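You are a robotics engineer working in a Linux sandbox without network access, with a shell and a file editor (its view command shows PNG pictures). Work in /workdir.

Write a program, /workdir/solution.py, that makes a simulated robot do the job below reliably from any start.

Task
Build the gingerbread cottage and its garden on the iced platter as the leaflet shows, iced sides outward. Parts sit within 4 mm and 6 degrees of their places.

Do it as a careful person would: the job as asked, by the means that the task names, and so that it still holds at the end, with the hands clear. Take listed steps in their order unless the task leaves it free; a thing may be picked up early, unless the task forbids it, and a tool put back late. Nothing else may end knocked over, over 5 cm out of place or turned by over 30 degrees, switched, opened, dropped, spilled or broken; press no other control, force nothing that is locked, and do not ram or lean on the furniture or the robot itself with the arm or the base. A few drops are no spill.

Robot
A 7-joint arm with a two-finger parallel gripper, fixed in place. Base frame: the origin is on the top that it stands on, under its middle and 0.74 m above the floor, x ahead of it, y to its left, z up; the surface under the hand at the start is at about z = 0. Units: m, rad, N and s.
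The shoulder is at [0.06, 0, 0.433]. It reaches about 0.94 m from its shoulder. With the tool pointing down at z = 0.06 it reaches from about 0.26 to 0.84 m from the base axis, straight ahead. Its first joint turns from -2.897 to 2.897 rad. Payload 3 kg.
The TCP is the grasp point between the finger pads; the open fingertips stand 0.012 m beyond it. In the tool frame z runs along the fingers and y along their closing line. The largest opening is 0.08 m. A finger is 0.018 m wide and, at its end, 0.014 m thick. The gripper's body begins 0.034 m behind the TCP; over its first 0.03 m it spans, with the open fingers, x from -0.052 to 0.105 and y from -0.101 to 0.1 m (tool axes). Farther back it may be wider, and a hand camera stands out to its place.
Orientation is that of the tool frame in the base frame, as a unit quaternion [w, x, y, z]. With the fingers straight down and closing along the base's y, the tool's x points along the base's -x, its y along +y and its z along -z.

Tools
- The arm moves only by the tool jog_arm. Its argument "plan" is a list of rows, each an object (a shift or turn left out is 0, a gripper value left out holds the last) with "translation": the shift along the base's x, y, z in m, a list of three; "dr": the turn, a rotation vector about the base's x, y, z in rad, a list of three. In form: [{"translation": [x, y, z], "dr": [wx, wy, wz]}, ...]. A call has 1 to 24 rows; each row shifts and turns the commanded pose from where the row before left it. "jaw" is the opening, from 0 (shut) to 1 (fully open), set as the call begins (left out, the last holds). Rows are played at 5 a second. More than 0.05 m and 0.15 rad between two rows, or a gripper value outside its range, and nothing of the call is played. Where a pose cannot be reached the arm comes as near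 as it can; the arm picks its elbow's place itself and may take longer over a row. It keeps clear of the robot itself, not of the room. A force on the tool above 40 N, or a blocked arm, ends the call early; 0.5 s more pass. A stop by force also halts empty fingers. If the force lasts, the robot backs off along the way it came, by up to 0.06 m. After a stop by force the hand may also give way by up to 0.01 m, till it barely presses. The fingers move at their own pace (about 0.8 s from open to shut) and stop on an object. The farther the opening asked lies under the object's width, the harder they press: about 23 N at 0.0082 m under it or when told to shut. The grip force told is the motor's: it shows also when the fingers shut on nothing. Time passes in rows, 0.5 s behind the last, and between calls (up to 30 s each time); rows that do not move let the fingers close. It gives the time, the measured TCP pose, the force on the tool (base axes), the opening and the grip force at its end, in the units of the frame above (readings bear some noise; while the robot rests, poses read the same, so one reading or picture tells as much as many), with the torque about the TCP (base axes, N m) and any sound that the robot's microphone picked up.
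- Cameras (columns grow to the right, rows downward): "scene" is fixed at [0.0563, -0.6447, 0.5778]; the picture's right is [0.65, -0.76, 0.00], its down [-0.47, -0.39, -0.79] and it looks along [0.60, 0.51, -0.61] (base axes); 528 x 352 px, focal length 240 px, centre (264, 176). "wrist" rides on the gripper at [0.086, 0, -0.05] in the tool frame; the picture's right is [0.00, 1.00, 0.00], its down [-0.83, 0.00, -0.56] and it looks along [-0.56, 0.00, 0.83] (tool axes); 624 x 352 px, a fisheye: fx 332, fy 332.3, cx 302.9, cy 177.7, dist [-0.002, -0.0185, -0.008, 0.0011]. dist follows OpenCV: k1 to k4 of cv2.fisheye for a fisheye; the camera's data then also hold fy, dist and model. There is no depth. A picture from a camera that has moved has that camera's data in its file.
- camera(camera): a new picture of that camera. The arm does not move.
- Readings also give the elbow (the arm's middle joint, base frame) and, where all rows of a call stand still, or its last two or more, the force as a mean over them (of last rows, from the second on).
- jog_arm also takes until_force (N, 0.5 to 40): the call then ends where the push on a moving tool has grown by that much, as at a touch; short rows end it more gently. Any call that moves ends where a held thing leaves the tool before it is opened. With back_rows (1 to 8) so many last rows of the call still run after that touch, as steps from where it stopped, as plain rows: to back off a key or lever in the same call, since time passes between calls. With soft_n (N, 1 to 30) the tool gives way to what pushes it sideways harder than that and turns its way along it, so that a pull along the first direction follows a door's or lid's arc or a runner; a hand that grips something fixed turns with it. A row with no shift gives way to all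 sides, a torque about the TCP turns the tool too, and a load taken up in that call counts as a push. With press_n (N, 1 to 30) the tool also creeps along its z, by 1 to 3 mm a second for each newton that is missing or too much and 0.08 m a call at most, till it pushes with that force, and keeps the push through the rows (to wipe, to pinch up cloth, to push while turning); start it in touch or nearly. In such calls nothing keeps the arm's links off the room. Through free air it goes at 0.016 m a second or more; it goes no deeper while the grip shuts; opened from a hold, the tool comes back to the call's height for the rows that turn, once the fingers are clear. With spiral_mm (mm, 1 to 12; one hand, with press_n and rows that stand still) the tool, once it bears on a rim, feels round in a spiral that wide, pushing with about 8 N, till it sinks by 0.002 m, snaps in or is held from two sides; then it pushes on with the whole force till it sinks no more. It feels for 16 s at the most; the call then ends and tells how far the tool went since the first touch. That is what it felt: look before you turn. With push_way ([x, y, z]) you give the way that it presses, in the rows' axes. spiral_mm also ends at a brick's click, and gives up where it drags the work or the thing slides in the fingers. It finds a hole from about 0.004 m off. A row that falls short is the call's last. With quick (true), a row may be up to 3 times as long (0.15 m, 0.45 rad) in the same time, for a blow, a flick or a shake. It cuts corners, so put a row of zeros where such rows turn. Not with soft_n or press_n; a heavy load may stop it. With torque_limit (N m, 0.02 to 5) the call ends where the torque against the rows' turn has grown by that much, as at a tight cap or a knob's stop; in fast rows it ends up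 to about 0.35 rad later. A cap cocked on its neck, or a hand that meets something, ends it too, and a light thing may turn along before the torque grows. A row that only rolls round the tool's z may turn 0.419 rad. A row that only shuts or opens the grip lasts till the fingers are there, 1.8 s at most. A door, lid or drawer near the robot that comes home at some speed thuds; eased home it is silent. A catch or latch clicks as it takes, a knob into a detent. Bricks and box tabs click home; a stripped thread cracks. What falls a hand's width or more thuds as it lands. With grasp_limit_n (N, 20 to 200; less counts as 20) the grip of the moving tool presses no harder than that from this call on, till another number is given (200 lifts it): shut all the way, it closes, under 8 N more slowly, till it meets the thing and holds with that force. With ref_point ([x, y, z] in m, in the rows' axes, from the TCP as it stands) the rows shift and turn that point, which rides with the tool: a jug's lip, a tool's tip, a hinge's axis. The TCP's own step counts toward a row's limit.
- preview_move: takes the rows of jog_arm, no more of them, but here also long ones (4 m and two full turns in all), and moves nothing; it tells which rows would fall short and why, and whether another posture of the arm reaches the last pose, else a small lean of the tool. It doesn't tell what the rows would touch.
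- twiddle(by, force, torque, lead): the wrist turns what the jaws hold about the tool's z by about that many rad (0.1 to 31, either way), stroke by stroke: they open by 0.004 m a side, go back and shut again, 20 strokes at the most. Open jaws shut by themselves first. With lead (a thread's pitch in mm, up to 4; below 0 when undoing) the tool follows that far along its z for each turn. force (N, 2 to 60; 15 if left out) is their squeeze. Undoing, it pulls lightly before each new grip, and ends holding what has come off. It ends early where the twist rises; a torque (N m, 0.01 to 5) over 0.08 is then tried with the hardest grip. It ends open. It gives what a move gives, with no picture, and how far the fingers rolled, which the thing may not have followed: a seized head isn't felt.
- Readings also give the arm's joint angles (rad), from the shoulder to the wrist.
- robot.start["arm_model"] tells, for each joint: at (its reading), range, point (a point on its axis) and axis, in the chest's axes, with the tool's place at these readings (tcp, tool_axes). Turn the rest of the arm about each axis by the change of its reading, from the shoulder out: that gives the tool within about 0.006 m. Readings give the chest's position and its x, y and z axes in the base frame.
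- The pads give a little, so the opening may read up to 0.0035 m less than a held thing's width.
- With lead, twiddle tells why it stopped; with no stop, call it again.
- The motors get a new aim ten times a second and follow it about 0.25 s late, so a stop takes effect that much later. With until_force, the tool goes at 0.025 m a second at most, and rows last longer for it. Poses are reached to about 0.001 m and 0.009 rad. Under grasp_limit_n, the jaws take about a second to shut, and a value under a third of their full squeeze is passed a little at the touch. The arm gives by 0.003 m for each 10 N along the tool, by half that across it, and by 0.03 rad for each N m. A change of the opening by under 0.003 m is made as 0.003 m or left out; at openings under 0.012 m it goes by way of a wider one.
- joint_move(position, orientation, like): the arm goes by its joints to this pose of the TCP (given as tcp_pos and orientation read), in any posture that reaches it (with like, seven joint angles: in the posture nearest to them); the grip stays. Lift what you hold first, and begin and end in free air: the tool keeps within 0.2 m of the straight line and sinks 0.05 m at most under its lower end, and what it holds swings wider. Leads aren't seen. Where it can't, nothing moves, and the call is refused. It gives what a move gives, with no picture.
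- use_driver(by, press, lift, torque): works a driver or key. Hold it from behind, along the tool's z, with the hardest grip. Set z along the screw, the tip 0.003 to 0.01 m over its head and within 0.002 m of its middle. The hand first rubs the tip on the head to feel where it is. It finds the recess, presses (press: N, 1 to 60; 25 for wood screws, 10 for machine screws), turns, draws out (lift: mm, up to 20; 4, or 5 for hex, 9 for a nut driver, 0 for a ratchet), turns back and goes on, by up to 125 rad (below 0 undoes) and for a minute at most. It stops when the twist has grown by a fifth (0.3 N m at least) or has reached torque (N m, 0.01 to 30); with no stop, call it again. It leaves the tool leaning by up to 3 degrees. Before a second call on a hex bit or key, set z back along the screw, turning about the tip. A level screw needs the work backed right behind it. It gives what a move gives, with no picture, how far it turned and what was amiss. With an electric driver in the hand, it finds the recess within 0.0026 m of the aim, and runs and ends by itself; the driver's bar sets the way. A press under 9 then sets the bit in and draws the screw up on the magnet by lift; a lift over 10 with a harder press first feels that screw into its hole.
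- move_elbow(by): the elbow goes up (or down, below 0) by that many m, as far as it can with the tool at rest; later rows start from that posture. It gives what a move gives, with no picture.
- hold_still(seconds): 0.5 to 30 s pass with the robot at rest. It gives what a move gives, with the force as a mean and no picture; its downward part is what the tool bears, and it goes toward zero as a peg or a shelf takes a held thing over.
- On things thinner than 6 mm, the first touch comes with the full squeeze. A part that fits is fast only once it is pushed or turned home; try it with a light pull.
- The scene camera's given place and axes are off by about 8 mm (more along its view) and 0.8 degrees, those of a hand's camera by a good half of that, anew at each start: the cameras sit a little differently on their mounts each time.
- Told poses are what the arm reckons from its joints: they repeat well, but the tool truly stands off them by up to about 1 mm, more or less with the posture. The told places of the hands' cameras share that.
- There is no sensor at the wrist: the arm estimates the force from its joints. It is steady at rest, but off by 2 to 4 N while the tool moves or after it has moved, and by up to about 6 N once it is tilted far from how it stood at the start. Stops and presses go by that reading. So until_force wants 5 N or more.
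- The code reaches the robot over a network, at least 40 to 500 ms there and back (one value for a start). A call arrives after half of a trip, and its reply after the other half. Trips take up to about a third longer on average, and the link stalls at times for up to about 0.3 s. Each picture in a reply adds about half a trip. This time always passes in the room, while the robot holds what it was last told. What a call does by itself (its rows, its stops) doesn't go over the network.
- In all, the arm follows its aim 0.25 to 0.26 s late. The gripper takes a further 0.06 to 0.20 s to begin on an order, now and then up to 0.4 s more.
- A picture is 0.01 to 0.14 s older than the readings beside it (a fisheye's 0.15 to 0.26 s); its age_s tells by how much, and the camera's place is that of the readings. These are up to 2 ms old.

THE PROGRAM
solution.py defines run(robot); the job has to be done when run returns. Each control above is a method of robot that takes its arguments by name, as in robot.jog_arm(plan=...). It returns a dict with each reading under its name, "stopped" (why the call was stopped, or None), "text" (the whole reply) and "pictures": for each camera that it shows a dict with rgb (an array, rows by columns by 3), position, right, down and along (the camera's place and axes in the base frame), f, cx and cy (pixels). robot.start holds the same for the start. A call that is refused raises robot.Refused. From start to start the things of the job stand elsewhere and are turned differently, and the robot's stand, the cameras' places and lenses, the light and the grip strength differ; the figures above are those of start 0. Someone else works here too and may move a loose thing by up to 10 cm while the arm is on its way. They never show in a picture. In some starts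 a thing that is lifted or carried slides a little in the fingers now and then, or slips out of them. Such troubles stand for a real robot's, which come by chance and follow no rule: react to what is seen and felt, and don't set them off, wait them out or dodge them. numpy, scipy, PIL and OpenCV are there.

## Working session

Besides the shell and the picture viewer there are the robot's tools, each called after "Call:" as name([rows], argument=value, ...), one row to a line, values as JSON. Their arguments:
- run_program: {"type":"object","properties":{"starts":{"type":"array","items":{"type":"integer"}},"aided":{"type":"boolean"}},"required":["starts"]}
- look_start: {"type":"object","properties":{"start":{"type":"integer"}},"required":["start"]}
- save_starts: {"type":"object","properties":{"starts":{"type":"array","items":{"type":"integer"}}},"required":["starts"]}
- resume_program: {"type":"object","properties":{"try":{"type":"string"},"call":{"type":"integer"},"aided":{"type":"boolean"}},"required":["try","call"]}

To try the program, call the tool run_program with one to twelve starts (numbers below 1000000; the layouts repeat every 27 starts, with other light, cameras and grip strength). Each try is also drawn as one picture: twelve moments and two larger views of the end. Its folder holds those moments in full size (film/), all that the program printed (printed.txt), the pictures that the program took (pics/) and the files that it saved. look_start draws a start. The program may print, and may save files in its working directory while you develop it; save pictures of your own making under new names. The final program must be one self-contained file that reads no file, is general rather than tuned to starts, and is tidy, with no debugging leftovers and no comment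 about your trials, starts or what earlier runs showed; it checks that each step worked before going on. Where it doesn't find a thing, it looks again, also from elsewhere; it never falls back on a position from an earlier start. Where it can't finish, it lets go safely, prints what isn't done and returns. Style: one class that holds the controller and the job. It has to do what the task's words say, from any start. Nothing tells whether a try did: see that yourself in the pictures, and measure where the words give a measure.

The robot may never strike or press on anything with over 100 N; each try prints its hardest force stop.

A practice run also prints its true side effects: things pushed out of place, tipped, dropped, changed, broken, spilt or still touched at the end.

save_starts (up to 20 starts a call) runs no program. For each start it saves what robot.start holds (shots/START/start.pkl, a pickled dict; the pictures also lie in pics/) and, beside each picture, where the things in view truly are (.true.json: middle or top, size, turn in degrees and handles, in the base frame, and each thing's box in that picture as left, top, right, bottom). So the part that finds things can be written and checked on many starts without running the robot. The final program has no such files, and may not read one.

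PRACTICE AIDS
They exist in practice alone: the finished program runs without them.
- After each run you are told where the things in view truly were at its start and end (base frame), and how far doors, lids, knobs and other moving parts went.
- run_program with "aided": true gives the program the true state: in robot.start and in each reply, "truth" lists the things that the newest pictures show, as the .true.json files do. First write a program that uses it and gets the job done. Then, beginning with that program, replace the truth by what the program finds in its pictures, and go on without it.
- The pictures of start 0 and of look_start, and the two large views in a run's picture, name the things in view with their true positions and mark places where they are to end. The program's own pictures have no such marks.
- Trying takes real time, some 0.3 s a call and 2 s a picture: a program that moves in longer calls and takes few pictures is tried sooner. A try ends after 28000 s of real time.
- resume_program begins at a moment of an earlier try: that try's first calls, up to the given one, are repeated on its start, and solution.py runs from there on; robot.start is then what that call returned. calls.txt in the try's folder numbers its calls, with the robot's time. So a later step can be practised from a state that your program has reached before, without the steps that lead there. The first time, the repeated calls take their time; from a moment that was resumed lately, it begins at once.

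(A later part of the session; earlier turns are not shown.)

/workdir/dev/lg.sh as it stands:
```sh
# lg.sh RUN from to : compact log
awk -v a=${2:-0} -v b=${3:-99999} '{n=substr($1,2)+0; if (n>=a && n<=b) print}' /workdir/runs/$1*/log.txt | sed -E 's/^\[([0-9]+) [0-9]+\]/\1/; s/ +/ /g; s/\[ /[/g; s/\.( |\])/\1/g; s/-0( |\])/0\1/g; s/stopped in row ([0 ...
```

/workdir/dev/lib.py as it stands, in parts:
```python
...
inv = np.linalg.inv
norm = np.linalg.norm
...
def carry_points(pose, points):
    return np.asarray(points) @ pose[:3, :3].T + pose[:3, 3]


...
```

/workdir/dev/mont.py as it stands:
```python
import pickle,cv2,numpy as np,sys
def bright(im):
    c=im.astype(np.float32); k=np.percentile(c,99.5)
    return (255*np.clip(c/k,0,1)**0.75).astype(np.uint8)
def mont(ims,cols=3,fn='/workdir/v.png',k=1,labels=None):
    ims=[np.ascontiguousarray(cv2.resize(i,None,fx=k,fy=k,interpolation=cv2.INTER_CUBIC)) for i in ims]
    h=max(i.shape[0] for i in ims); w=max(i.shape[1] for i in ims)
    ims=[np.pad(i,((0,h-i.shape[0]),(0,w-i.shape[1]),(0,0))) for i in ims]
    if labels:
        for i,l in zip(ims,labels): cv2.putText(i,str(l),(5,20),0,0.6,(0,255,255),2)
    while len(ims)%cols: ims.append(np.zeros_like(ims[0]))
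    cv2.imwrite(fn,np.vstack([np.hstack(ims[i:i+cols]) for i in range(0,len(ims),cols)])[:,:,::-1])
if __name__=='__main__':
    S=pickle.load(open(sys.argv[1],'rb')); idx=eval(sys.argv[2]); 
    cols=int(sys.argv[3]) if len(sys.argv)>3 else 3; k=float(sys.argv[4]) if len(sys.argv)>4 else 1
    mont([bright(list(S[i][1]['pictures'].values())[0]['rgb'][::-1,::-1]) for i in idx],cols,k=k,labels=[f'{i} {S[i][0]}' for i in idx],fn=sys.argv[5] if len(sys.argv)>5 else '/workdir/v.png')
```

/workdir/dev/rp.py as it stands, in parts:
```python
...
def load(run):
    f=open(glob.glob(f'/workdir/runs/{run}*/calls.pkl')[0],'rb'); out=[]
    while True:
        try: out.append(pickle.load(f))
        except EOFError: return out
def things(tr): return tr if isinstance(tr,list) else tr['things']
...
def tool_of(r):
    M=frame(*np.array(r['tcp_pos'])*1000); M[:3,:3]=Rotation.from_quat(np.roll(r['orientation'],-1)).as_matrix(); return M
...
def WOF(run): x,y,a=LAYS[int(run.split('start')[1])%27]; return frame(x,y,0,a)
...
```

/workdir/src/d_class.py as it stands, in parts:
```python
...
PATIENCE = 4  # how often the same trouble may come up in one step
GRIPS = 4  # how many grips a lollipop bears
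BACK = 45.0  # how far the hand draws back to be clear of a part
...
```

```bash
cd /workdir/dev; cat > t80.py <<'E'
from rp import *
import sys,re
run=sys.argv[1]; a=int(sys.argv[2]); b=int(sys.argv[3]); name=sys.argv[4]
C=load(run); W=WOF(run)
for i in range(a,min(b,len(C))):
    n,k,r=C[i]
    if isinstance(r,str) or 'tcp_pos' not in r: continue
    T=inv(W)@tool_of(r); c=[t for t in things(r['truth']) if name in t['name']]
    t=c[0] if c else None
    p=carry_points(inv(W),np.array(t['centre'])*1000) if t else np.zeros(3)
    if norm(T[:3,3]-p)>60: continue
    print(i,r['t'],n[:3],len(k.get('plan',[])),{x:k[x] for x in k if x in('jaw','until_force','grasp_limit_n')},T[:3,3].round(1),'op',round(r['opening']*1000,1),r['gripper_force'],'|',p.round(0),t and t['tilt'],'F',r['wrist_force'],'S' if r['stopped'] else '')
E
OMP_NUM_THREADS=1 python3 t80.py 042_start319 465 522 pink; OMP_NUM_THREADS=1 python3 t80.py 042_start319 390 445 yellow
```

```text
472 915.7 jog 11 {'until_force': 10} [ 79.9 360.   68.9] op 24.9 0.0 | [ 80. 360.  46.] 0 F [-2.3, 0.7, 1.5] 
473 918.4 jog 3 {'jaw': 0, 'grasp_limit_n': 20} [ 80.  360.3  70.6] op 5.3 19.7 | [ 80. 360.  46.] 1 F [-1.9, 0.4, 4.2] 
474 920.6 jog 8 {} [ 79.6 359.6  88.3] op 5.3 19.1 | [ 80. 360.  64.] 1 F [0.1, 0.9, 1.2] 
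475 921.5 jog 2 {} [ 79.4 360.1  91.2] op 5.3 19.0 | [ 80. 360.  66.] 1 F [0.5, 1.2, 1.1] 
476 927.4 jog 24 {} [ 64.3 259.3 114.3] op 5.3 19.6 | [ 64. 260.  90.] 1 F [-0.8, 1.1, 1.6] 
477 932.7 jog 24 {} [ 47.7 148.5 114.7] op 5.3 19.8 | [ 48. 148.  90.] 1 F [-1.0, 0.9, 0.6] 
478 935.1 jog 9 {} [ 42.9 116.4 120.8] op 5.3 19.5 | [ 43. 116.  96.] 1 F [-0.9, -0.3, 1.1] 
480 936.4 jog 2 {} [ 39.7 118.3 120.4] op 5.3 19.5 | [ 40. 118.  96.] 1 F [-0.1, 2.2, 0.8] 
481 939.1 jog 11 {'until_force': 10} [ 39.7 118.7  92.7] op 5.3 20.0 | [ 40. 118.  68.] 1 F [-0.7, 1.5, 2.5] 
482 941.1 jog 7 {'until_force': 10} [ 39.6 118.6  83. ] op 5.3 20.0 | [ 40. 119.  58.] 1 F [-2.0, 2.6, 2.0] 
483 942.3 jog 3 {} [ 39.9 118.9  82.9] op 5.3 19.9 | [ 40. 119.  58.] 1 F [-2.6, 2.2, 5.9] 
484 943.9 jog 3 {'jaw': 0.10124999999999999} [ 39.8 118.8  82.9] op 9.0 0.0 | [ 39. 119.  58.] 2 F [-2.2, 2.4, 1.1] 
485 945.0 jog 3 {} [ 39.8 118.8  82.9] op 9.0 0.0 | [ 39. 119.  58.] 2 F [-2.2, 2.3, 1.1] 
486 946.4 jog 3 {'jaw': 0.40750000000000003} [ 39.8 118.8  82.9] op 32.8 0.0 | [ 34. 120.  57.] 15 F [-2.3, 2.5, 1.2] 
508 991.7 jog 11 {'until_force': 10} [ 27.  122.6  78.9] op 25.2 0.1 | [ 33. 120.  57.] 15 F [-0.4, 0.8, 0.3] 
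509 994.1 jog 3 {'jaw': 0, 'grasp_limit_n': 20} [ 27.3 122.5  79. ] op 4.5 18.6 | [ 33. 120.  57.] 16 F [-0.1, 0.6, 0.6] 
510 996.4 jog 8 {} [ 22.6 124.2  96. ] op 4.5 18.3 | [ 29. 121.  74.] 16 F [0.4, -0.1, -0.2] 
511 997.6 jog 3 {} [ 27.9 122.2  98.8] op 4.5 18.5 | [ 34. 119.  77.] 16 F [1.3, 0.6, 0.8] 
512 999.6 jog 7 {} [ 40.3 118.8 119.5] op 4.5 18.1 | [ 40. 118.  97.] 2 F [0.2, 0.4, 0.9] 
514 1001.0 jog 2 {} [ 39.8 118.  119.7] op 4.5 18.3 | [ 40. 117.  97.] 2 F [0.1, 0.1, 1.2] 
515 1003.8 jog 11 {'until_force': 10} [ 40.2 118.1  91.2] op 4.5 17.8 | [ 40. 117.  69.] 2 F [-0.2, -0.5, 1.2] 
516 1005.6 jog 6 {'until_force': 10} [ 40.3 118.   81. ] op 4.5 18.4 | [ 40. 117.  58.] 2 F [-1.2, 0.4, 0.6] 
517 1007.2 jog 5 {} [ 40.3 116.8  83.9] op 4.5 17.8 | [ 40. 116.  61.] 2 F [-0.4, 4.3, 0.1] 
518 1008.7 jog 5 {} [ 40.3 118.8  83.8] op 4.5 18.6 | [ 40. 118.  61.] 2 F [-0.2, 0.8, 0.5] 
519 1010.3 jog 5 {} [ 40.3 119.3  80.7] op 4.5 18.6 | [ 40. 118.  58.] 1 F [1.0, 0.0, 1.6] 
520 1011.5 jog 3 {'jaw': 0.09125} [ 40.3 119.2  80.7] op 6.7 0.0 | [ 40. 119.  58.] 0 F [0.1, 1.6, 1.3] 
521 1012.6 jog 3 {} [ 40.3 119.2  80.7] op 6.7 0.0 | [ 40. 119.  58.] 0 F [0.1, 1.7, 1.1] 
397 779.3 jog 10 {'until_force': 10} [  0.6 360.5  69.4] op 24.1 0.0 | [  0. 360.  46.] 0 F [-0.7, -0.3, 1.1] 
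398 781.8 jog 3 {'jaw': 0, 'grasp_limit_n': 20} [  0.6 360.6  69.3] op 5.6 19.6 | [  1. 360.  46.] 1 F [-0.7, -0.3, 1.1] 
399 783.7 jog 7 {} [  0.5 360.2  86.7] op 5.6 19.5 | [  1. 360.  64.] 1 F [-2.2, 0.2, 1.5] 
400 784.7 jog 2 {} [  0.8 360.9  91.1] op 5.6 19.2 | [  1. 361.  68.] 1 F [-2.4, -0.5, 1.3] 
401 790.3 jog 24 {} [ 48.9 127.4 123.4] op 5.6 19.3 | [ 49. 128. 101.] 1 F [-0.1, 1.3, 1.9] 
402 792.3 jog 7 {} [ 60.3  74.7 119.2] op 5.6 19.1 | [60. 75. 96.] 1 F [-0.6, 1.0, 1.2] 
404 793.7 jog 2 {} [ 59.3  75.4 119.6] op 5.6 19.3 | [59. 76. 97.] 1 F [-0.6, 1.7, 0.9] 
405 796.5 jog 11 {'until_force': 10} [59.7 74.4 91.1] op 5.6 19.2 | [60. 75. 68.] 1 F [-0.1, 0.2, 1.1] 
406 798.2 jog 6 {'until_force': 10} [59.9 74.6 81.2] op 5.6 20.5 | [60. 75. 58.] 1 F [-0.7, 0.4, 1.8] 
407 799.4 jog 3 {} [59.9 74.7 80.8] op 5.6 19.9 | [60. 75. 58.] 1 F [-0.9, 0.6, 3.2] 
408 800.5 jog 3 {'jaw': 0.10499999999999998} [59.9 74.8 79.7] op 9.5 0.0 | [60. 70. 58.] 11 F [-1.2, 0.2, 1.6] 
409 801.7 jog 3 {} [59.9 74.8 79.8] op 9.5 0.1 | [60. 70. 58.] 11 F [-1.1, 0.2, 1.6] 
410 803.3 jog 3 {'jaw': 0.40750000000000003} [59.9 74.8 79.7] op 32.5 0.1 | [60. 70. 58.] 11 F [-1.2, 0.3, 1.6] 
432 845.7 jog 11 {'until_force': 10} [59.4 65.8 80.9] op 24.4 0.1 | [60. 70. 58.] 11 F [-1.1, 0.0, 2.4] 
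433 848.4 jog 3 {'jaw': 0, 'grasp_limit_n': 20} [59.7 66.  81. ] op 4.8 17.7 | [60. 70. 58.] 10 F [-1.7, -0.5, 4.8] 
434 850.6 jog 8 {} [59.4 63.5 99. ] op 4.8 18.0 | [60. 68. 76.] 10 F [-0.6, -0.5, 1.6] 
435 851.6 jog 2 {} [ 59.4  66.2 100.1] op 4.8 18.0 | [60. 71. 77.] 11 F [0.0, -0.4, 1.6] 
436 853.4 jog 6 {} [ 59.   74.9 119.8] op 4.8 18.1 | [59. 75. 96.] 0 F [0.6, 0.1, 1.4] 
438 854.6 jog 2 {} [ 59.1  74.9 119.8] op 4.8 18.2 | [59. 75. 96.] 0 F [0.5, 0.0, 1.4] 
439 857.4 jog 11 {'until_force': 10} [59.8 75.4 91.7] op 4.8 18.4 | [60. 75. 68.] 0 F [-0.4, 0.5, 2.2] 
440 859.2 jog 6 {'until_force': 10} [59.8 75.5 81.8] op 4.8 17.8 | [60. 76. 58.] 0 F [-0.2, 0.0, 2.5] 
441 860.7 jog 5 {} [60.  73.4 83.8] op 4.8 18.3 | [60. 74. 60.] 1 F [0.3, 3.3, 1.3] 
442 862.3 jog 5 {} [59.6 75.5 83.6] op 4.8 18.0 | [60. 76. 60.] 0 F [0.0, -1.1, 1.9] 
443 863.9 jog 5 {} [60.  76.  81.8] op 4.8 17.7 | [60. 76. 58.] 0 F [-1.0, -0.4, 4.8] 
444 865.5 jog 3 {'jaw': 0.095} [59.8 76.5 80.2] op 12.6 0.0 | [60. 76. 58.] 0 F [-1.3, -0.1, 1.8] 
```

```bash
cd /workdir; for r in 300 304 306 308 310 321; do echo "=== $r"; n=$(grep -m1 'plan yellow' runs/042_start$r/log.txt | sed -E 's/^\[([0-9]+).*/\1/'); sh dev/lg.sh 042_start$r $n 9999 200 | grep -E "plan|meas|GRIPF" | sed -E 's/ lollipop//; s/\] d \[.*true/] true/; s/goal.*//' | awk '/plan/{print prev; print} {prev=$0} END{print prev}' | tail -n +2 | cut -c1-100; done
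```

```text
=== 300
379 plan yellow grip [0 0 57] [0 0 -1] [1 0 0] 
413 meas yellow [60 75.4 24 -1.2 0 -0.2] true [60 77 58] y-90.0 t1
413 plan pink grip [0 0 57] [0 0 -1] [-1 0 0] 
445 meas pink [40 119.4 24 10.4 -0.1 -0.3] true [40 113 58] y90.0 t10
445 plan pink grip [0 0 57] [0 0 -1] [1 0 0] 
521 meas pink [40 118.1 24 -2.8 0.2 -0.7] true [40 120 58] y90.0 t3
=== 304
504 plan yellow grip [0 0 57] [0 0 -1] [1 0 0] 
540 meas yellow [60.3 75.6 24.1 0.2 -0.1 0 ] true [60 76 58] y90.0 t0
540 plan pink grip [0 0 57] [0 0.26 -0.97] [-1 0 0] 
573 meas pink [40.9 119 24 10.1 11.5 -178.8] true [37 115 58] y-89.0 t10
573 plan pink grip [0 0 57] [0 0.57 -0.82] [1 0 0] 
650 meas pink [39.9 117.4 24 -0.1 -0.3 179.7] true [40 118 58] y-90.0 t0
=== 306
442 plan yellow grip [0 0 57] [0 0 -1] [1 0 0] 
478 meas yellow [59.7 74.9 24 0 0 -2.2] true [59 75 58] y89.0 t0
478 plan pink grip [0 0 57] [0 0.26 -0.97] [-1 0 0] 
511 meas pink [40 119.6 24 0.4 -16.5 179.1] true [39 113 58] y-90.0 t11
511 plan pink grip [0 0 57] [0 0 -1] [-1 0 0] 
588 meas pink [39.7 118.4 24 0 0 -1.5] true [39 119 58] y90.0 t0
=== 308
382 plan yellow grip [0 0 57] [0 0 -1] [1 0 0] 
418 meas yellow [60.1 76.7 24 11.4 -0.6 0.8] true [61 70 58] y90.0 t11
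418 plan yellow grip [0 0 57] [0 0 -1] [1 0 0] 
454 meas yellow [60 73.6 24 -10.4 0.1 0.3] true [61 80 58] y90.0 t11
454 plan yellow grip [0 0 57] [0 0.26 -0.97] [1 0 0] 
490 meas yellow [60.1 75.5 23.7 0.2 -0.2 0 ] true [61 76 58] y90.0 t0
490 plan pink grip [0 0 57] [0 0 -1] [-1 0 0] 
563 meas pink [40.6 118.4 24 0 0 -1.5] true [41 119 58] y90.0 t0
=== 310
497 plan yellow grip [0 0 57] [0 0 -1] [1 0 0] 
533 meas yellow [60.2 75 24 0.1 2.1 0.1] true [61 76 58] y90.0 t2
533 plan pink grip [0 0 57] [0 0 -1] [-1 0 0] 
605 meas pink [39.7 118.4 23.9 0 -0.1 0 ] true [39 120 58] y90.0 t0
605 plan yellow grip [0 0 57] [0 0 -1] [1 0 0] 
680 meas pink [39.7 118.4 23.9 0 -0.1 0 ] true [40 120 58] y90.0 t0
=== 321
588 plan yellow grip [0 0 57] [0 0 -1] [1 0 0] 
622 meas yellow [59.8 74.7 24 1.2 -0.7 -3.5] true [60 74 58] y-90.0 t1
622 plan pink grip [0 0 57] [0 0.26 -0.97] [-1 0 0] 
712 meas pink [39.8 118.4 24 0.7 -1.9 -178 ] true [40 119 58] y-90.0 t0
```

```bash
cd /workdir/dev; cat > t81.py <<'E'
from rp import *
import sys,re
for d in sorted(glob.glob('/workdir/runs/'+sys.argv[1]+'*')):
    run=d.split('/')[-1]; C=load(run); W=WOF(run); out={}
    for i,(n,k,r) in enumerate(C):
        if isinstance(r,str) or 'tcp_pos' not in r or k.get('jaw')!=0: continue
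        T=tool_of(r); t=min([t for t in things(r['truth']) if not any(w in t['name'] for w in('platter','board','leaflet','rack'))],key=lambda t:norm(np.array(t['centre'])*1000-T[:3,3]))
        j=i+1
        while j<len(C) and (isinstance(C[j][2],str) or 'jaw' not in C[j][1]): j+=1
        rs=[c[2] for c in C[i:j] if not isinstance(c[2],str) and 'opening' in c[2]]
        out.setdefault(t['name'],[]).append(f"{r['opening']*1000:.1f}>{rs[-1]['opening']*1000:.1f}@{r['gripper_force']:.0f}/{rs[-1]['t']-r['t']:.0f}s")
    print(run,'; '.join(k[:9]+' '+' '.join(v) for k,v in out.items() if len(sys.argv)>2 or 'lolli' in k))
E
OMP_NUM_THREADS=1 python3 t81.py 042; OMP_NUM_THREADS=1 python3 t81.py 042_start304 all;  OMP_NUM_THREADS=1 python3 t81.py 042_start321 all
```

```text
042_start300 yellow fl 6.5>6.5@23/18s; pink flow 6.5>6.5@25/15s 6.2>6.2@28/16s
042_start302 yellow fl 5.9>5.9@20/24s 4.1>4.1@21/16s; pink flow 5.0>5.0@22/24s 3.8>3.8@18/16s 3.8>3.8@18/16s 3.6>3.6@22/16s
042_start304 yellow fl 7.0>7.0@22/19s; pink flow 6.5>6.5@21/22s 6.1>6.1@24/20s
042_start306 yellow fl 6.1>6.1@20/24s; pink flow 6.4>6.4@18/18s 5.8>5.8@19/22s
042_start307 yellow fl 5.9>0.0@19/11s 21.5>20.5@17/10s
042_start308 yellow fl 6.1>6.1@18/24s 6.1>6.1@24/16s 5.1>5.1@18/16s; pink flow 6.2>6.2@24/15s
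042_start310 yellow fl 6.9>6.7@22/27s 6.7>6.7@20/19s; pink flow 6.4>6.4@21/17s
042_start311 yellow fl 5.0>5.0@20/20s; pink flow 5.3>5.3@20/21s 4.8>4.8@21/19s 4.2>4.2@21/24s
042_start312 
042_start319 yellow fl 5.6>5.6@20/18s 4.8>4.8@18/16s; pink flow 5.3>5.3@20/24s 4.5>4.5@19/16s
042_start321 yellow fl 5.6>5.5@20/19s; pink flow 5.1>5.0@21/19s
042_start304 gingerbre 7.3>7.2@23/14s; gingerbre 7.0>7.0@21/18s; gingerbre 7.4>7.4@22/28s 7.3>0.0@22/10s 7.1>7.0@24/21s; gingerbre 7.3>7.2@23/23s 7.0>7.0@22/20s; striped c 10.9>10.9@17/15s; forked gi 7.4>0.0@22/13s 51.6>51.6@15/12s 51.8>51.8@16/17s; arched gi 7.4>7.4@23/22s; gingerbre 6.4>6.4@20/18s 6.4>6.4@23/19s; yellow fl 7.0>7.0@22/19s; pink flow 6.5>6.5@21/22s 6.1>6.1@24/20s
042_start321 gingerbre 6.7>6.7@22/13s 65.0>63.9@19/17s 6.6>6.6@23/17s; gingerbre 7.5>7.5@18/16s 7.2>7.2@24/10s; gingerbre 7.4>7.3@19/67s 6.9>6.9@18/20s 6.5>6.4@21/34s; gingerbre 7.5>7.5@19/21s 6.6>6.6@26/18s; striped c 10.8>10.8@19/13s; forked gi 7.5>7.5@19/16s; arched gi 7.4>7.4@17/20s; gingerbre 7.2>7.2@17/16s 7.4>7.4@23/17s; yellow fl 5.6>5.5@20/19s; pink flow 5.1>5.0@21/19s
```

```bash
cd /workdir/dev; cat > t82.py <<'E'
from rp import *
import sys,re
for run in sys.argv[1:]:
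    C=load(run); last={}
    for i,(n,k,r) in enumerate(C):
        if isinstance(r,str) or 'truth' not in r: continue
        for t in things(r['truth']):
            if 'lolli' in t['name']:
                key={a:b for a,b in t.items() if a not in('centre','yaw','tilt','box','name','top')}
                if t['tilt']<2 and last.get(t['name'])!=key:
                    print(run,i,t['name'],key); last[t['name']]=key
    print(t)
E
OMP_NUM_THREADS=1 python3 t82.py 042_start302 042_start304 | cut -c1-250 | head -30
```

```text
042_start302 0 yellow flower lollipop {'size': [0.026, 0.008, 0.068], 'foot_top_z': [0.012, 0.08]}
042_start302 3 pink flower lollipop {'size': [0.026, 0.008, 0.068], 'foot_top_z': [0.012, 0.08]}
042_start302 391 yellow flower lollipop {'size': [0.026, 0.008, 0.068], 'foot_top_z': [0.03, 0.098]}
042_start302 392 yellow flower lollipop {'size': [0.026, 0.008, 0.068], 'foot_top_z': [0.034, 0.102]}
042_start302 393 yellow flower lollipop {'size': [0.026, 0.008, 0.068], 'foot_top_z': [0.057, 0.125]}
042_start302 394 yellow flower lollipop {'size': [0.026, 0.008, 0.068], 'foot_top_z': [0.067, 0.135]}
042_start302 395 yellow flower lollipop {'size': [0.026, 0.008, 0.068], 'foot_top_z': [0.062, 0.13]}
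042_start302 398 yellow flower lollipop {'size': [0.026, 0.008, 0.068], 'foot_top_z': [0.034, 0.102]}
042_start302 399 yellow flower lollipop {'size': [0.026, 0.008, 0.068], 'foot_top_z': [0.024, 0.092]}
042_start302 429 yellow flower lollipop {'size': [0.026, 0.008, 0.068], 'foot_top_z': [0.062, 0.131]}
042_start302 432 yellow flower lollipop {'size': [0.026, 0.008, 0.068], 'foot_top_z': [0.034, 0.102]}
042_start302 433 yellow flower lollipop {'size': [0.026, 0.008, 0.068], 'foot_top_z': [0.024, 0.092]}
042_start302 434 yellow flower lollipop {'size': [0.026, 0.008, 0.068], 'foot_top_z': [0.026, 0.094]}
042_start302 436 yellow flower lollipop {'size': [0.026, 0.008, 0.068], 'foot_top_z': [0.024, 0.092]}
042_start302 467 pink flower lollipop {'size': [0.026, 0.008, 0.068], 'foot_top_z': [0.031, 0.099]}
042_start302 468 pink flower lollipop {'size': [0.026, 0.008, 0.068], 'foot_top_z': [0.034, 0.102]}
042_start302 469 pink flower lollipop {'size': [0.026, 0.008, 0.068], 'foot_top_z': [0.057, 0.125]}
042_start302 471 pink flower lollipop {'size': [0.026, 0.008, 0.068], 'foot_top_z': [0.062, 0.131]}
042_start302 473 pink flower lollipop {'size': [0.026, 0.008, 0.068], 'foot_top_z': [0.063, 0.131]}
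042_start302 474 pink flower lollipop {'size': [0.026, 0.008, 0.068], 'foot_top_z': [0.034, 0.102]}
042_start302 475 pink flower lollipop {'size': [0.026, 0.008, 0.068], 'foot_top_z': [0.025, 0.093]}
042_start302 476 pink flower lollipop {'size': [0.026, 0.008, 0.068], 'foot_top_z': [0.024, 0.092]}
042_start302 541 pink flower lollipop {'size': [0.026, 0.008, 0.068], 'foot_top_z': [0.063, 0.131]}
042_start302 544 pink flower lollipop {'size': [0.026, 0.008, 0.068], 'foot_top_z': [0.036, 0.104]}
042_start302 545 pink flower lollipop {'size': [0.026, 0.008, 0.068], 'foot_top_z': [0.025, 0.093]}
042_start302 546 pink flower lollipop {'size': [0.026, 0.008, 0.068], 'foot_top_z': [0.027, 0.095]}
042_start302 548 pink flower lollipop {'size': [0.026, 0.008, 0.068], 'foot_top_z': [0.024, 0.092]}
042_start302 582 pink flower lollipop {'size': [0.026, 0.008, 0.068], 'foot_top_z': [0.027, 0.095]}
{'name': 'gingerbread cottage leaflet', 'centre': [0.349, 0.106, 0.133], 'size': [0.42, 0.193, 0.265], 'yaw': 47.0, 'tilt': 0, 'foot_top_z': [0.0, 0.265]}
042_start304 0 yellow flower lollipop {'size': [0.026, 0.008, 0.068], 'foot_top_z': [0.012, 0.08]}
```

```bash
cd /workdir; grep -n "jaw" src/x*.py | cut -c1-200; cat src/x0.py; cat src/x10.py; ls; ls dev | tr '\n' ' '
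```

```text
src/x1.py:3:    b.follow([shifted(b.tool, UP * max(0, 400 - b.tool[2, 3]))], jaw=0.3)
src/x10.py:16:        b.follow([tool(-1.5)],1); b.held=None; b.follow([],jaw=(o0+2.8)/80); b.follow([])
src/x10.py:17:        b.follow([],jaw=26/80); part.pose=b.tool@part.in_hand; b.follow([b.tool@frame(z=-35)],8)
src/x10.py:23:        if k: b.set_jaws(0.5); off=-n*22+[7,0]
src/x10.py:24:        else: b.set_jaws(34); off=n*(b.opening/2-3.3)
src/x10.py:45:            b.set_jaws(20); b.measure(part,hold); part.views=[]
src/x11.py:14:            super().follow(poses[cut+1:cut+4], step, jaw=(s.opening+6)/80); s.held=h
src/x11.py:15:            super().follow([], jaw=0)
src/x12.py:12:        b.set_jaws(25); b.inspect(roof)
src/x12.py:21:    b.travel(shifted(pose,25*UP)@inv(roof.in_hand)); b.follow([pose@inv(roof.in_hand)],3); b.held=None; b.follow([],jaw=.4); b.follow([b.tool@frame(z=-60)],8)
src/x12.py:27:        T=hand(at,z,y*lean); b.follow([],jaw=1); b.travel(shifted(T,30*UP)); b.follow([shifted(T,10*UP)],4,until_force=10); b.follow([T],1,until_force=force); say(f'wedge {force} {off} {
src/x12.py:29:            b.follow([],jaw=0,grasp_limit_n=20); say('closed'); b.follow([shifted(T,25*UP)],3); say('lifted'); b.follow([shifted(T,1*UP)],3,until_force=10); b.follow([],jaw=1)
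src/x12.py:31:        c,y,z=axes(); T=hand(c+UP*(3.7+12),z,opening=20); b.set_jaws(20); b.travel(shifted(T,20*UP)); b.follow([shifted(T,-press*UP)],2,until_force=15); say('pressing')
src/x12.py:39:    b.set_jaws(25); b.travel(tool_at(edge+8,45)); b.follow([tool_at(edge+8,15.6)],3,until_force=10); say('beside')
src/x2.py:35:                b.held=None; b.follow([],jaw=op/80); b.look(); t2=tr(P,part.name)['tilt']
src/x2.py:36:                b.set_jaws(15); b.follow([b.tool@frame(z=-35)],8)
src/x3.py:35:                b.held=None; b.follow([],jaw=32/80); b.follow([]); t2=tr(P,part.name)['tilt']
src/x3.py:51:            b.set_jaws(80); b.travel(T@frame(z=-45)); b.follow([T],4,until_force=10)
src/x3.py:52:            b.follow([],jaw=(w-1.5)/80 if soft else 0,grasp_limit_n=20); a=(P.last['opening'],P.last['gripper_force']); b.follow([])
src/x3.py:53:            P.log('RIM',part.name,soft,a,P.last['opening'],P.last['gripper_force']); b.follow([],jaw=1); b.follow([T@frame(z=-45)],8)
src/x4.py:16:    b.set_jaws(0)
src/x6.py:13:            super().follow(poses[cut+1:cut+4], step, jaw=(s.opening+6)/80); s.held=h
src/x6.py:14:            super().follow([], jaw=0)
src/x7.py:22:            b.held=None; b.follow([],jaw=op/80); b.follow([]); o1=b.opening; r.append(T()); b.look()
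src/x7.py:26:            b.follow([],jaw=26/80); b.follow([]); r.append(T()); b.look()
src/x7.py:29:                b.follow([tool(0)],1); b.follow([],jaw=0,grasp_limit_n=20); b.held=part; b.follow([tool(3)],1)
src/x8.py:11:            b.set_jaws(26); b.travel(tool@frame(z=-35)); b.follow([tool],5,until_force=10); out=[]
src/x8.py:13:                b.follow([],jaw=pre/80); b.follow([],jaw=ask/80,grasp_limit_n=lim); o=(b.opening,b.squeeze); b.follow([])
src/x8.py:17:            b.follow([],jaw=20/80); b.follow([tool@frame(z=-35)],8)
src/x9.py:24:            b.held=None; b.follow([],jaw=(o0+cage)/80); b.follow([]); r.append(T()); gp=b.opening-o0-.6
src/x9.py:26:            b.follow([],jaw=26/80); part.pose=b.tool@part.in_hand; b.follow([b.tool@frame(z=-35)],8); r.append(T())
src/xx.py:23:            super().follow(poses[cut+1:cut+4], step, jaw=(s.opening+6)/80); s.held=h
src/xx.py:24:            super().follow([], jaw=0)

RACK=[('door gable',-5,-285),('heart gable',-85,-285),('wall',0,250),('wall',80,250),('roof',80,-285),('roof',160,-285),('candy stick',165,0),('forked tree',-85,210),('arched tree',-85,315),('fence',160,210),('fence',160,315),('yellow lollipop',0,360),('pink lollipop',80,360)]
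def nominal(b):
    W=b.platter.pose
    b.parts=[Record(name=m,shape=KINDS[m].shape,pose=W@frame(x,y,21 if 'stick' in m else 12),found=True,place=None,gripped=0,views=[],missed=[]) for m,x,y in RACK]
    for p in b.parts: p.home=p.pose
    b.racks=[Record(shape=KINDS[p.name].rack,pose=p.pose.copy(),name=p.name) for p in b.parts if KINDS[p.name].rack]
def tr(P,name):
    t=P.last['truth']; t=t if isinstance(t,list) else t['things']; c=[x for x in t if all(w in x['name'] for w in name.split())]
    return c[0] if c else {'tilt':-1}

def run(robot):
    np.set_printoptions(suppress=True, linewidth=200); P = Proxy(robot); b = Dev(P)
    b.find_platter(); b.calibrate(); nominal(b); rng=np.random.default_rng(int(abs(b.mount[0,3])*1e4)); t0=time.time()
    for k in ('yellow lollipop','pink lollipop'): KINDS[k].grips=KINDS[k].grips[:2]
    fails=0; k=11; W=b.platter.pose; part=b.parts[k]; G=W@LEAFLET[11].pose
    def T():
        t=tr(P,part.name); return t['tilt']
    def Y():
        t=tr(P,part.name); return round((t['yaw']-np.degrees(np.arctan2(W[1,0],W[0,0]))+45)%90-45)
    def insert():
        goals=[place(part.name,G@frame(yaw=y),14) for y in (0,180)]
        hold,goal=b.plan(part,goals); b.measure(part,hold); b.pick(part,hold); o0=b.opening
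        tool=lambda h: shifted(goal.pose,UP*h)@inv(part.in_hand)
        b.travel(tool(25)); b.register([b.look()]); b.follow([tool(17)],5); b.follow([tool(2)],2,until_force=10)
        b.follow([tool(-1.5)],1); b.held=None; b.follow([],jaw=(o0+2.8)/80); b.follow([])
        b.follow([],jaw=26/80); part.pose=b.tool@part.in_hand; b.follow([b.tool@frame(z=-35)],8)
        b.measure(part,hold); P.log('INSERT',T(),Y()); part.views=[]
        return hold,goal.pose@hold.pose
    def push(start,end,R,step):
        """head goes from start to end (xy in G frame)"""
        d=unit(end-start); Rl=inv(G)@R; k=int(abs(d[1])>abs(d[0])); n=np.eye(2)[k]*np.sign(d[k])
        if k: b.set_jaws(0.5); off=-n*22+[7,0]
        else: b.set_jaws(34); off=n*(b.opening/2-3.3)
        def at(xy,z=0):
            M=Rl.copy(); M[:3,3]=np.r_[xy+off,HEAD+5+z]; return G@M
        b.travel(at(start-5*d,32)); b.follow([at(start-5*d)],8); b.follow([at(start-1.5*d)],2)
        r=[T()]
        if step<1:
            b.follow([at(end-4*d)],1); r.append(T())
        b.follow([at(end)],step); r.append(T()); e=(inv(G)@b.tool)[:2,3]-off-end
        b.follow([at(end-3*d)],.5); r.append(T()); b.follow([at(end-6*d),at(end-6*d,32)],5); r.append(T())
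        return 'xy'[k],round(e@d,1),r
    def head(): return carry_points(inv(G)@part.pose,HEAD*UP)[:2]
    hold,R=insert()
    while time.time()-t0<1200 and fails<4 and P.n<1250:
        try:
            h=head(); y0=Y()
            if abs(y0)>10 or T()>25:
                hold,R=insert(); continue
            if T()<7:
                a=np.radians(rng.choice([0,90,90,180,270,270])+rng.normal(0,12)); push(h,8*np.array([np.cos(a),np.sin(a)]),R,2); H=None
            else:
                H=float(rng.choice([2,2.8,3.6,4.4])); res=push(h,-unit(h)*H,R,.4)
            b.set_jaws(20); b.measure(part,hold); part.views=[]
            if H: P.log('TRIAL',H,*res,'| from',h.round(1),y0,'to',head().round(1),Y(),'OK' if T()<6 else '')
        except (Stuck,Dropped) as e:
            P.log('TROUBLE',repr(e)); fails+=1
            if b.held or not part.found: break
__pycache__
dev
m_scene.png
m_wrist.png
pics
runs
shots
solution.py
src
src_v1
src_v2
src_v3
src_v4
src_v5
src_v6
src_v7
src_v8
src_v9
start0
tab.py
tab2.py
v.png
v2.png
a.txt b.txt ba0.py ba1.py ba2.py ba3.py base.py c1.txt c2.txt cal4.pkl cal4b.pkl cam.py cases col.py col2.py cover.py d1.txt d2.txt data.py drops.py drops_1.pkl drops_2.pkl dump.py e1.py e2.py e3.py e4.py ed.py edge.py held.pkl jm.py kin.py lg.py lg.sh lib.py lib_old.py mont.py plot.py reach.py rect.py rp.py sb.py slide.py slips.py sm.py sm.sh t1.py t10.py t11.py t12.py t13.py t14.py t15.py t16.py t17.py t18.py t19.py t2.py t20.py t21.py t22.py t23.py t24.py t25.py t26.py t27.pkl t27.py t28.py t29.py t3.py t30.py t31.py t32.py t33.py t34.py t35.py t36.py t37.py t38.py t39.py t4.py t40.py t41.py t42.py t43.py t44.py t45.py t46.py t5.py t50.py t51.py t52.py t53.py t54.py t55.py t56.py t57.py t58.py t6.py t60.py t61.py t62.py t63.py t64.py t65.py t66.py t67.py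 t68.py t69.py t7.py t70.py t71.py t72.py t73.py t74.py t75.py t76.py t77.py t78.py t79.py t8.py t80.py t81.py t82.py t9.py z1.py 
```

```bash
cd /workdir; cat src/x8.py; grep -il "x8\|ask" runs/*/log.txt | head; for d in runs/0[23]*; do if grep -q "grasp_limit_n=lim" $d/solution.py; then echo $d; cat $d/log.txt | cut -c1-330 | head -12; fi; done
```

```text
def run(robot):
    np.set_printoptions(suppress=True, linewidth=200); P = Proxy(robot); b = Dev(P)
    b.find_platter(); b.calibrate(); nominal(b); rng=np.random.default_rng(int(abs(b.mount[0,3])*1e4))
    modes=[(26,0,20),(13,0,20),(13,6.6,20),(13,5.6,20),(13,4,20),(13,6.6,200),(13,5.6,200),(26,6.6,20),(26,5,20),(20,6.2,200)]
    order=rng.permutation(len(modes))
    for k,i in enumerate([0,1,4,5,2,3,7,8,9,10]):
        part=b.parts[i]; pre,ask,lim=modes[order[k]]
        try:
            hold=b.holds(part,part.pose)[0]; tool=part.pose@hold.pose
            b.set_jaws(26); b.travel(tool@frame(z=-35)); b.follow([tool],5,until_force=10); out=[]
            for n in range(6):
                b.follow([],jaw=pre/80); b.follow([],jaw=ask/80,grasp_limit_n=lim); o=(b.opening,b.squeeze); b.follow([])
                out.append(f"{o[0]:.1f}/{o[1]:.0f}>{b.opening:.1f}/{b.squeeze:.0f}")
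                if b.opening<5.6: break
            P.log('MODE',pre,ask,lim,part.name[:6],' '.join(out))
            b.follow([],jaw=20/80); b.follow([tool@frame(z=-35)],8)
        except (Stuck,Dropped,IndexError) as e: P.log('TROUBLE',repr(e))
runs/012_start2/log.txt
runs/012_start4/log.txt
runs/013_start10/log.txt
runs/013_start12/log.txt
runs/013_start14/log.txt
runs/013_start6/log.txt
runs/013_start7/log.txt
runs/013_start8/log.txt
runs/013_start9/log.txt
runs/015_start23/log.txt
runs/032_start109
[22 39] cal 5 [ 0.1 -0.6  0.9  0.  -0.3  0. ] [420.9 335.1  -0.1   0.   -0.    0.3] [79. 88. 75.] [ 0.9 -0.  -0.6]
[44 79] MODE 20 6.2 200 door g 7.7/6>7.7/6 7.7/7>7.7/9 7.7/8>7.7/9 7.7/9>7.7/9 7.7/9>7.7/9 7.7/9>7.7/9
[69 123] MODE 13 4 20 heart  7.2/26>7.2/26 6.7/29>6.7/30 6.5/32>6.5/32 6.5/32>6.5/32 6.5/34>6.5/33 6.5/33>6.5/33
[94 167] MODE 26 5 20 roof 7.0/27>7.0/27 6.5/30>6.5/29 6.5/28>6.5/28 6.5/27>6.5/28 6.5/29>6.5/29 6.5/28>6.5/28
[119 208] MODE 13 0 20 roof 6.7/29>6.7/28 6.7/28>6.7/28 6.7/28>6.7/28 6.7/28>6.7/28 6.7/28>6.7/28 7.0/19>7.0/19
[144 253] MODE 13 6.6 200 wall 7.7/7>7.7/7 6.7/26>6.7/25 7.4/0>7.4/0 7.0/0>7.0/0 6.7/3>6.7/3 6.7/3>6.7/4
[167 289] MODE 13 5.6 200 wall 7.7/8>7.7/8 7.7/8>7.7/9 7.7/9>7.7/9 7.7/9>7.7/8 7.7/9>7.7/9 7.4/8>7.4/9
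[190 331] MODE 26 6.6 20 forked 7.2/28>7.2/28 7.7/4>7.7/4 7.2/29>7.2/29 7.4/4>7.4/4 7.2/29>7.2/29 7.4/4>7.4/4
[213 372] MODE 26 0 20 arched 7.2/27>7.2/27 7.2/17>7.2/18 7.0/30>7.0/31 7.0/32>7.0/32 7.0/26>7.0/27 7.0/31>7.0/31
[222 394] STOP jog_arm stopped in row 3: the held thing left the tool; the commanded pose is now the measured one [1.5, -1.0, 1.1] []
[223 395] MODE 13 6.6 20 fence 11.5/0>5.5/28
[225 399] TROUBLE IndexError('list index out of range')
runs/032_start110
[21 32] cal 5 [ 2.9 -0.1  8.2 -0.1  0.1 -0. ] [519.4 186.   -0.1   0.   -0.   -0.1] [86. 94. 76.] [-0.7  0.3 -0.6]
[31 55] STOP jog_arm stopped in row 3: the held thing left the tool; the commanded pose is now the measured one [0.6, -0.4, -0.2] []
[31 55] MODE 26 5 20 door g 6.0/23>6.0/24 5.5/4>4.5/37
[45 80] MODE 13 4 20 heart  6.5/23>6.5/23 6.0/14>6.0/15 5.5/11>5.5/11
[70 123] MODE 26 0 20 roof 6.5/26>6.5/26 6.3/29>6.3/28 6.0/19>6.0/19 6.0/19>6.0/18 6.0/18>6.0/18 6.0/18>6.0/18
[86 152] STOP jog_arm stopped in row 3: the held thing left the tool; the commanded pose is now the measured one [1.0, 0.7, 0.5] []
[93 163] MODE 26 6.6 20 roof 7.7/6>7.7/6 7.0/26>7.0/27 7.3/4>7.3/4 11.8/0>7.3/0 7.0/1>7.0/1 7.0/3>7.0/4
[106 185] MODE 13 5.6 200 wall 6.3/25>6.3/25 5.0/30>5.0/29
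[129 220] MODE 13 0 20 wall 6.0/21>6.0/22 6.3/18>6.3/18 6.3/20>6.3/20 6.3/18>6.3/18 6.3/20>6.0/20 6.3/20>6.0/20
[152 258] MODE 13 5.6 20 forked 6.3/26>6.3/26 6.5/6>6.5/6 8.0/0>6.0/31 6.0/4>6.0/3 6.5/0>6.5/0 7.0/0>7.0/0
[162 283] STOP jog_arm stopped in row 3: the held thing left the tool; the commanded pose is now the measured one [0.4, -1.1, 1.5] []
[178 304] MODE 13 6.6 200 arched 11.5/0>7.0/3 7.0/4>7.0/4 7.0/4>7.0/5 7.0/5>7.0/4 7.0/4>7.0/5 7.0/4>7.0/4
runs/032_start117
[21 33] cal 5 [ 2.7 -2.8 -6.3 -0.1  0.1  0.1] [470.4 285.   -0.2   0.   -0.    0.4] [82. 93. 76.] [ 0.5 -0.4 -0.8]
[43 70] MODE 13 6.6 200 door g 7.4/16>7.4/16 7.4/17>7.4/18 7.4/17>7.4/18 7.4/18>7.4/17 7.4/17>7.4/18 7.4/17>7.4/17
[66 108] MODE 26 6.6 20 heart  7.4/17>7.4/17 7.8/5>7.8/5 7.4/17>7.4/16 7.4/17>7.4/17 7.4/16>7.4/17 7.4/17>7.4/16
[91 146] MODE 20 6.2 200 roof 7.4/16>7.4/16 7.4/17>7.4/18 7.4/16>7.4/16 7.4/16>7.4/17 7.4/17>7.4/17 7.4/17>7.4/17
[114 181] MODE 13 5.6 200 roof 7.2/18>7.2/18 7.2/18>7.2/18 7.2/17>7.2/18 7.2/18>7.2/18 7.2/18>7.2/19 7.2/18>7.2/18
[139 226] MODE 26 0 20 wall 7.1/18>6.6/20 6.6/19>6.6/19 6.6/20>6.6/20 6.6/21>6.6/21 6.4/21>6.4/21 6.5/19>6.5/19
[162 261] MODE 13 5.6 20 wall 7.1/18>7.1/18 6.8/17>6.8/18 6.7/19>6.7/18 7.2/4>7.2/4 6.6/17>6.6/17 7.2/5>7.2/5
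[185 300] MODE 26 5 20 forked 7.4/19>7.4/18 7.4/19>7.4/19 7.4/18>7.4/17 7.6/11>7.6/11 7.4/18>7.4/19 7.6/11>7.6/12
[208 335] MODE 13 0 20 arched 7.4/19>7.4/19 7.4/20>7.4/19 7.4/19>7.4/20 7.4/20>7.4/19 7.4/19>7.4/19 7.4/19>7.4/20
[233 379] MODE 13 4 20 fence 7.1/17>7.1/18 7.1/18>7.1/18 7.1/18>7.1/18 7.1/17>7.1/17 7.1/18>7.1/18 7.1/18>7.1/18
[235 382] TROUBLE IndexError('list index out of range')
runs/032_start119
[22 34] cal 5 [ 5.4 -2.7  2.1  0.2  0.1 -0. ] [521.  185.9  -0.1   0.   -0.    0.1] [73. 78. 62.] [ 0.5  0.6 -0.8]
[44 79] MODE 26 5 20 door g 6.7/32>6.7/32 6.2/37>6.2/36 6.4/9>6.4/8 6.4/8>6.4/7 6.2/39>6.2/38 6.2/7>6.2/6
[67 116] MODE 13 4 20 heart  6.7/32>6.7/32 6.2/38>6.2/37 6.2/39>6.2/39 5.9/40>5.9/40 6.2/15>6.2/13 6.2/14>6.2/14
[92 156] MODE 13 6.6 20 roof 7.3/30>7.3/30 7.0/33>7.0/32 8.1/0>8.1/0 8.1/0>8.1/0 7.0/35>7.0/35 7.8/0>7.8/0
[115 192] MODE 13 5.6 200 roof 6.7/33>6.7/33 7.0/6>7.0/7 6.4/36>6.4/36 6.7/8>6.7/8 7.0/5>7.0/5 6.4/38>6.4/37
[127 215] STOP jog_arm stopped in row 3: the held thing left the tool; the commanded pose is now the measured one [0.1, 0.7, -0.7] []
[140 236] MODE 26 6.6 20 wall 9.2/0>8.4/0 11.2/0>6.7/1 7.3/0>7.3/0 8.7/0>7.3/0 7.6/0>7.6/0 6.4/3>6.4/4
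[154 261] MODE 26 0 20 wall 6.7/21>6.7/21 5.9/21>5.9/22 5.3/22>5.3/22
[177 299] MODE 13 0 20 forked 7.6/18>7.6/19 7.6/18>7.6/18 7.3/22>7.3/23 6.7/26>6.7/26 6.2/22>6.2/22 5.6/22>5.6/22
[203 346] MODE 13 6.6 200 arched 7.0/32>7.0/33 7.3/6>7.3/6 7.0/35>7.0/35 7.3/6>7.3/7 7.3/4>7.3/4 7.3/3>7.3/4
[228 397] MODE 13 5.6 20 fence 6.2/30>6.2/29 7.0/8>7.0/8 11.8/0>7.0/8 7.0/7>7.0/7 6.4/22>6.4/22 7.6/0>7.0/6
[230 401] TROUBLE IndexError('list index out of range')
```

```bash
cd /workdir; for d in runs/0[34]*; do if grep -q "TRIAL" $d/log.txt 2>/dev/null; then echo $d $(grep -c TRIAL $d/log.txt) $(grep TRIAL $d/log.txt | grep -c OK); fi; done
```

```text
runs/031_start108 17 0
runs/031_start109 14 0
runs/031_start112 16 0
runs/031_start117 15 0
runs/031_start122 18 0
runs/031_start130 14 0
runs/033_start108 34 0
runs/033_start112 4 0
runs/033_start115 36 0
runs/033_start122 35 0
runs/033_start130 7 0
runs/034_start108 15 0
runs/034_start112 22 0
runs/034_start115 17 0
runs/034_start117 18 0
runs/035_start108 18 0
runs/035_start112 20 0
runs/035_start115 19 0
runs/035_start130 19 0
runs/036_start0 25 0
runs/036_start2 29 2
runs/036_start9 2 0
```

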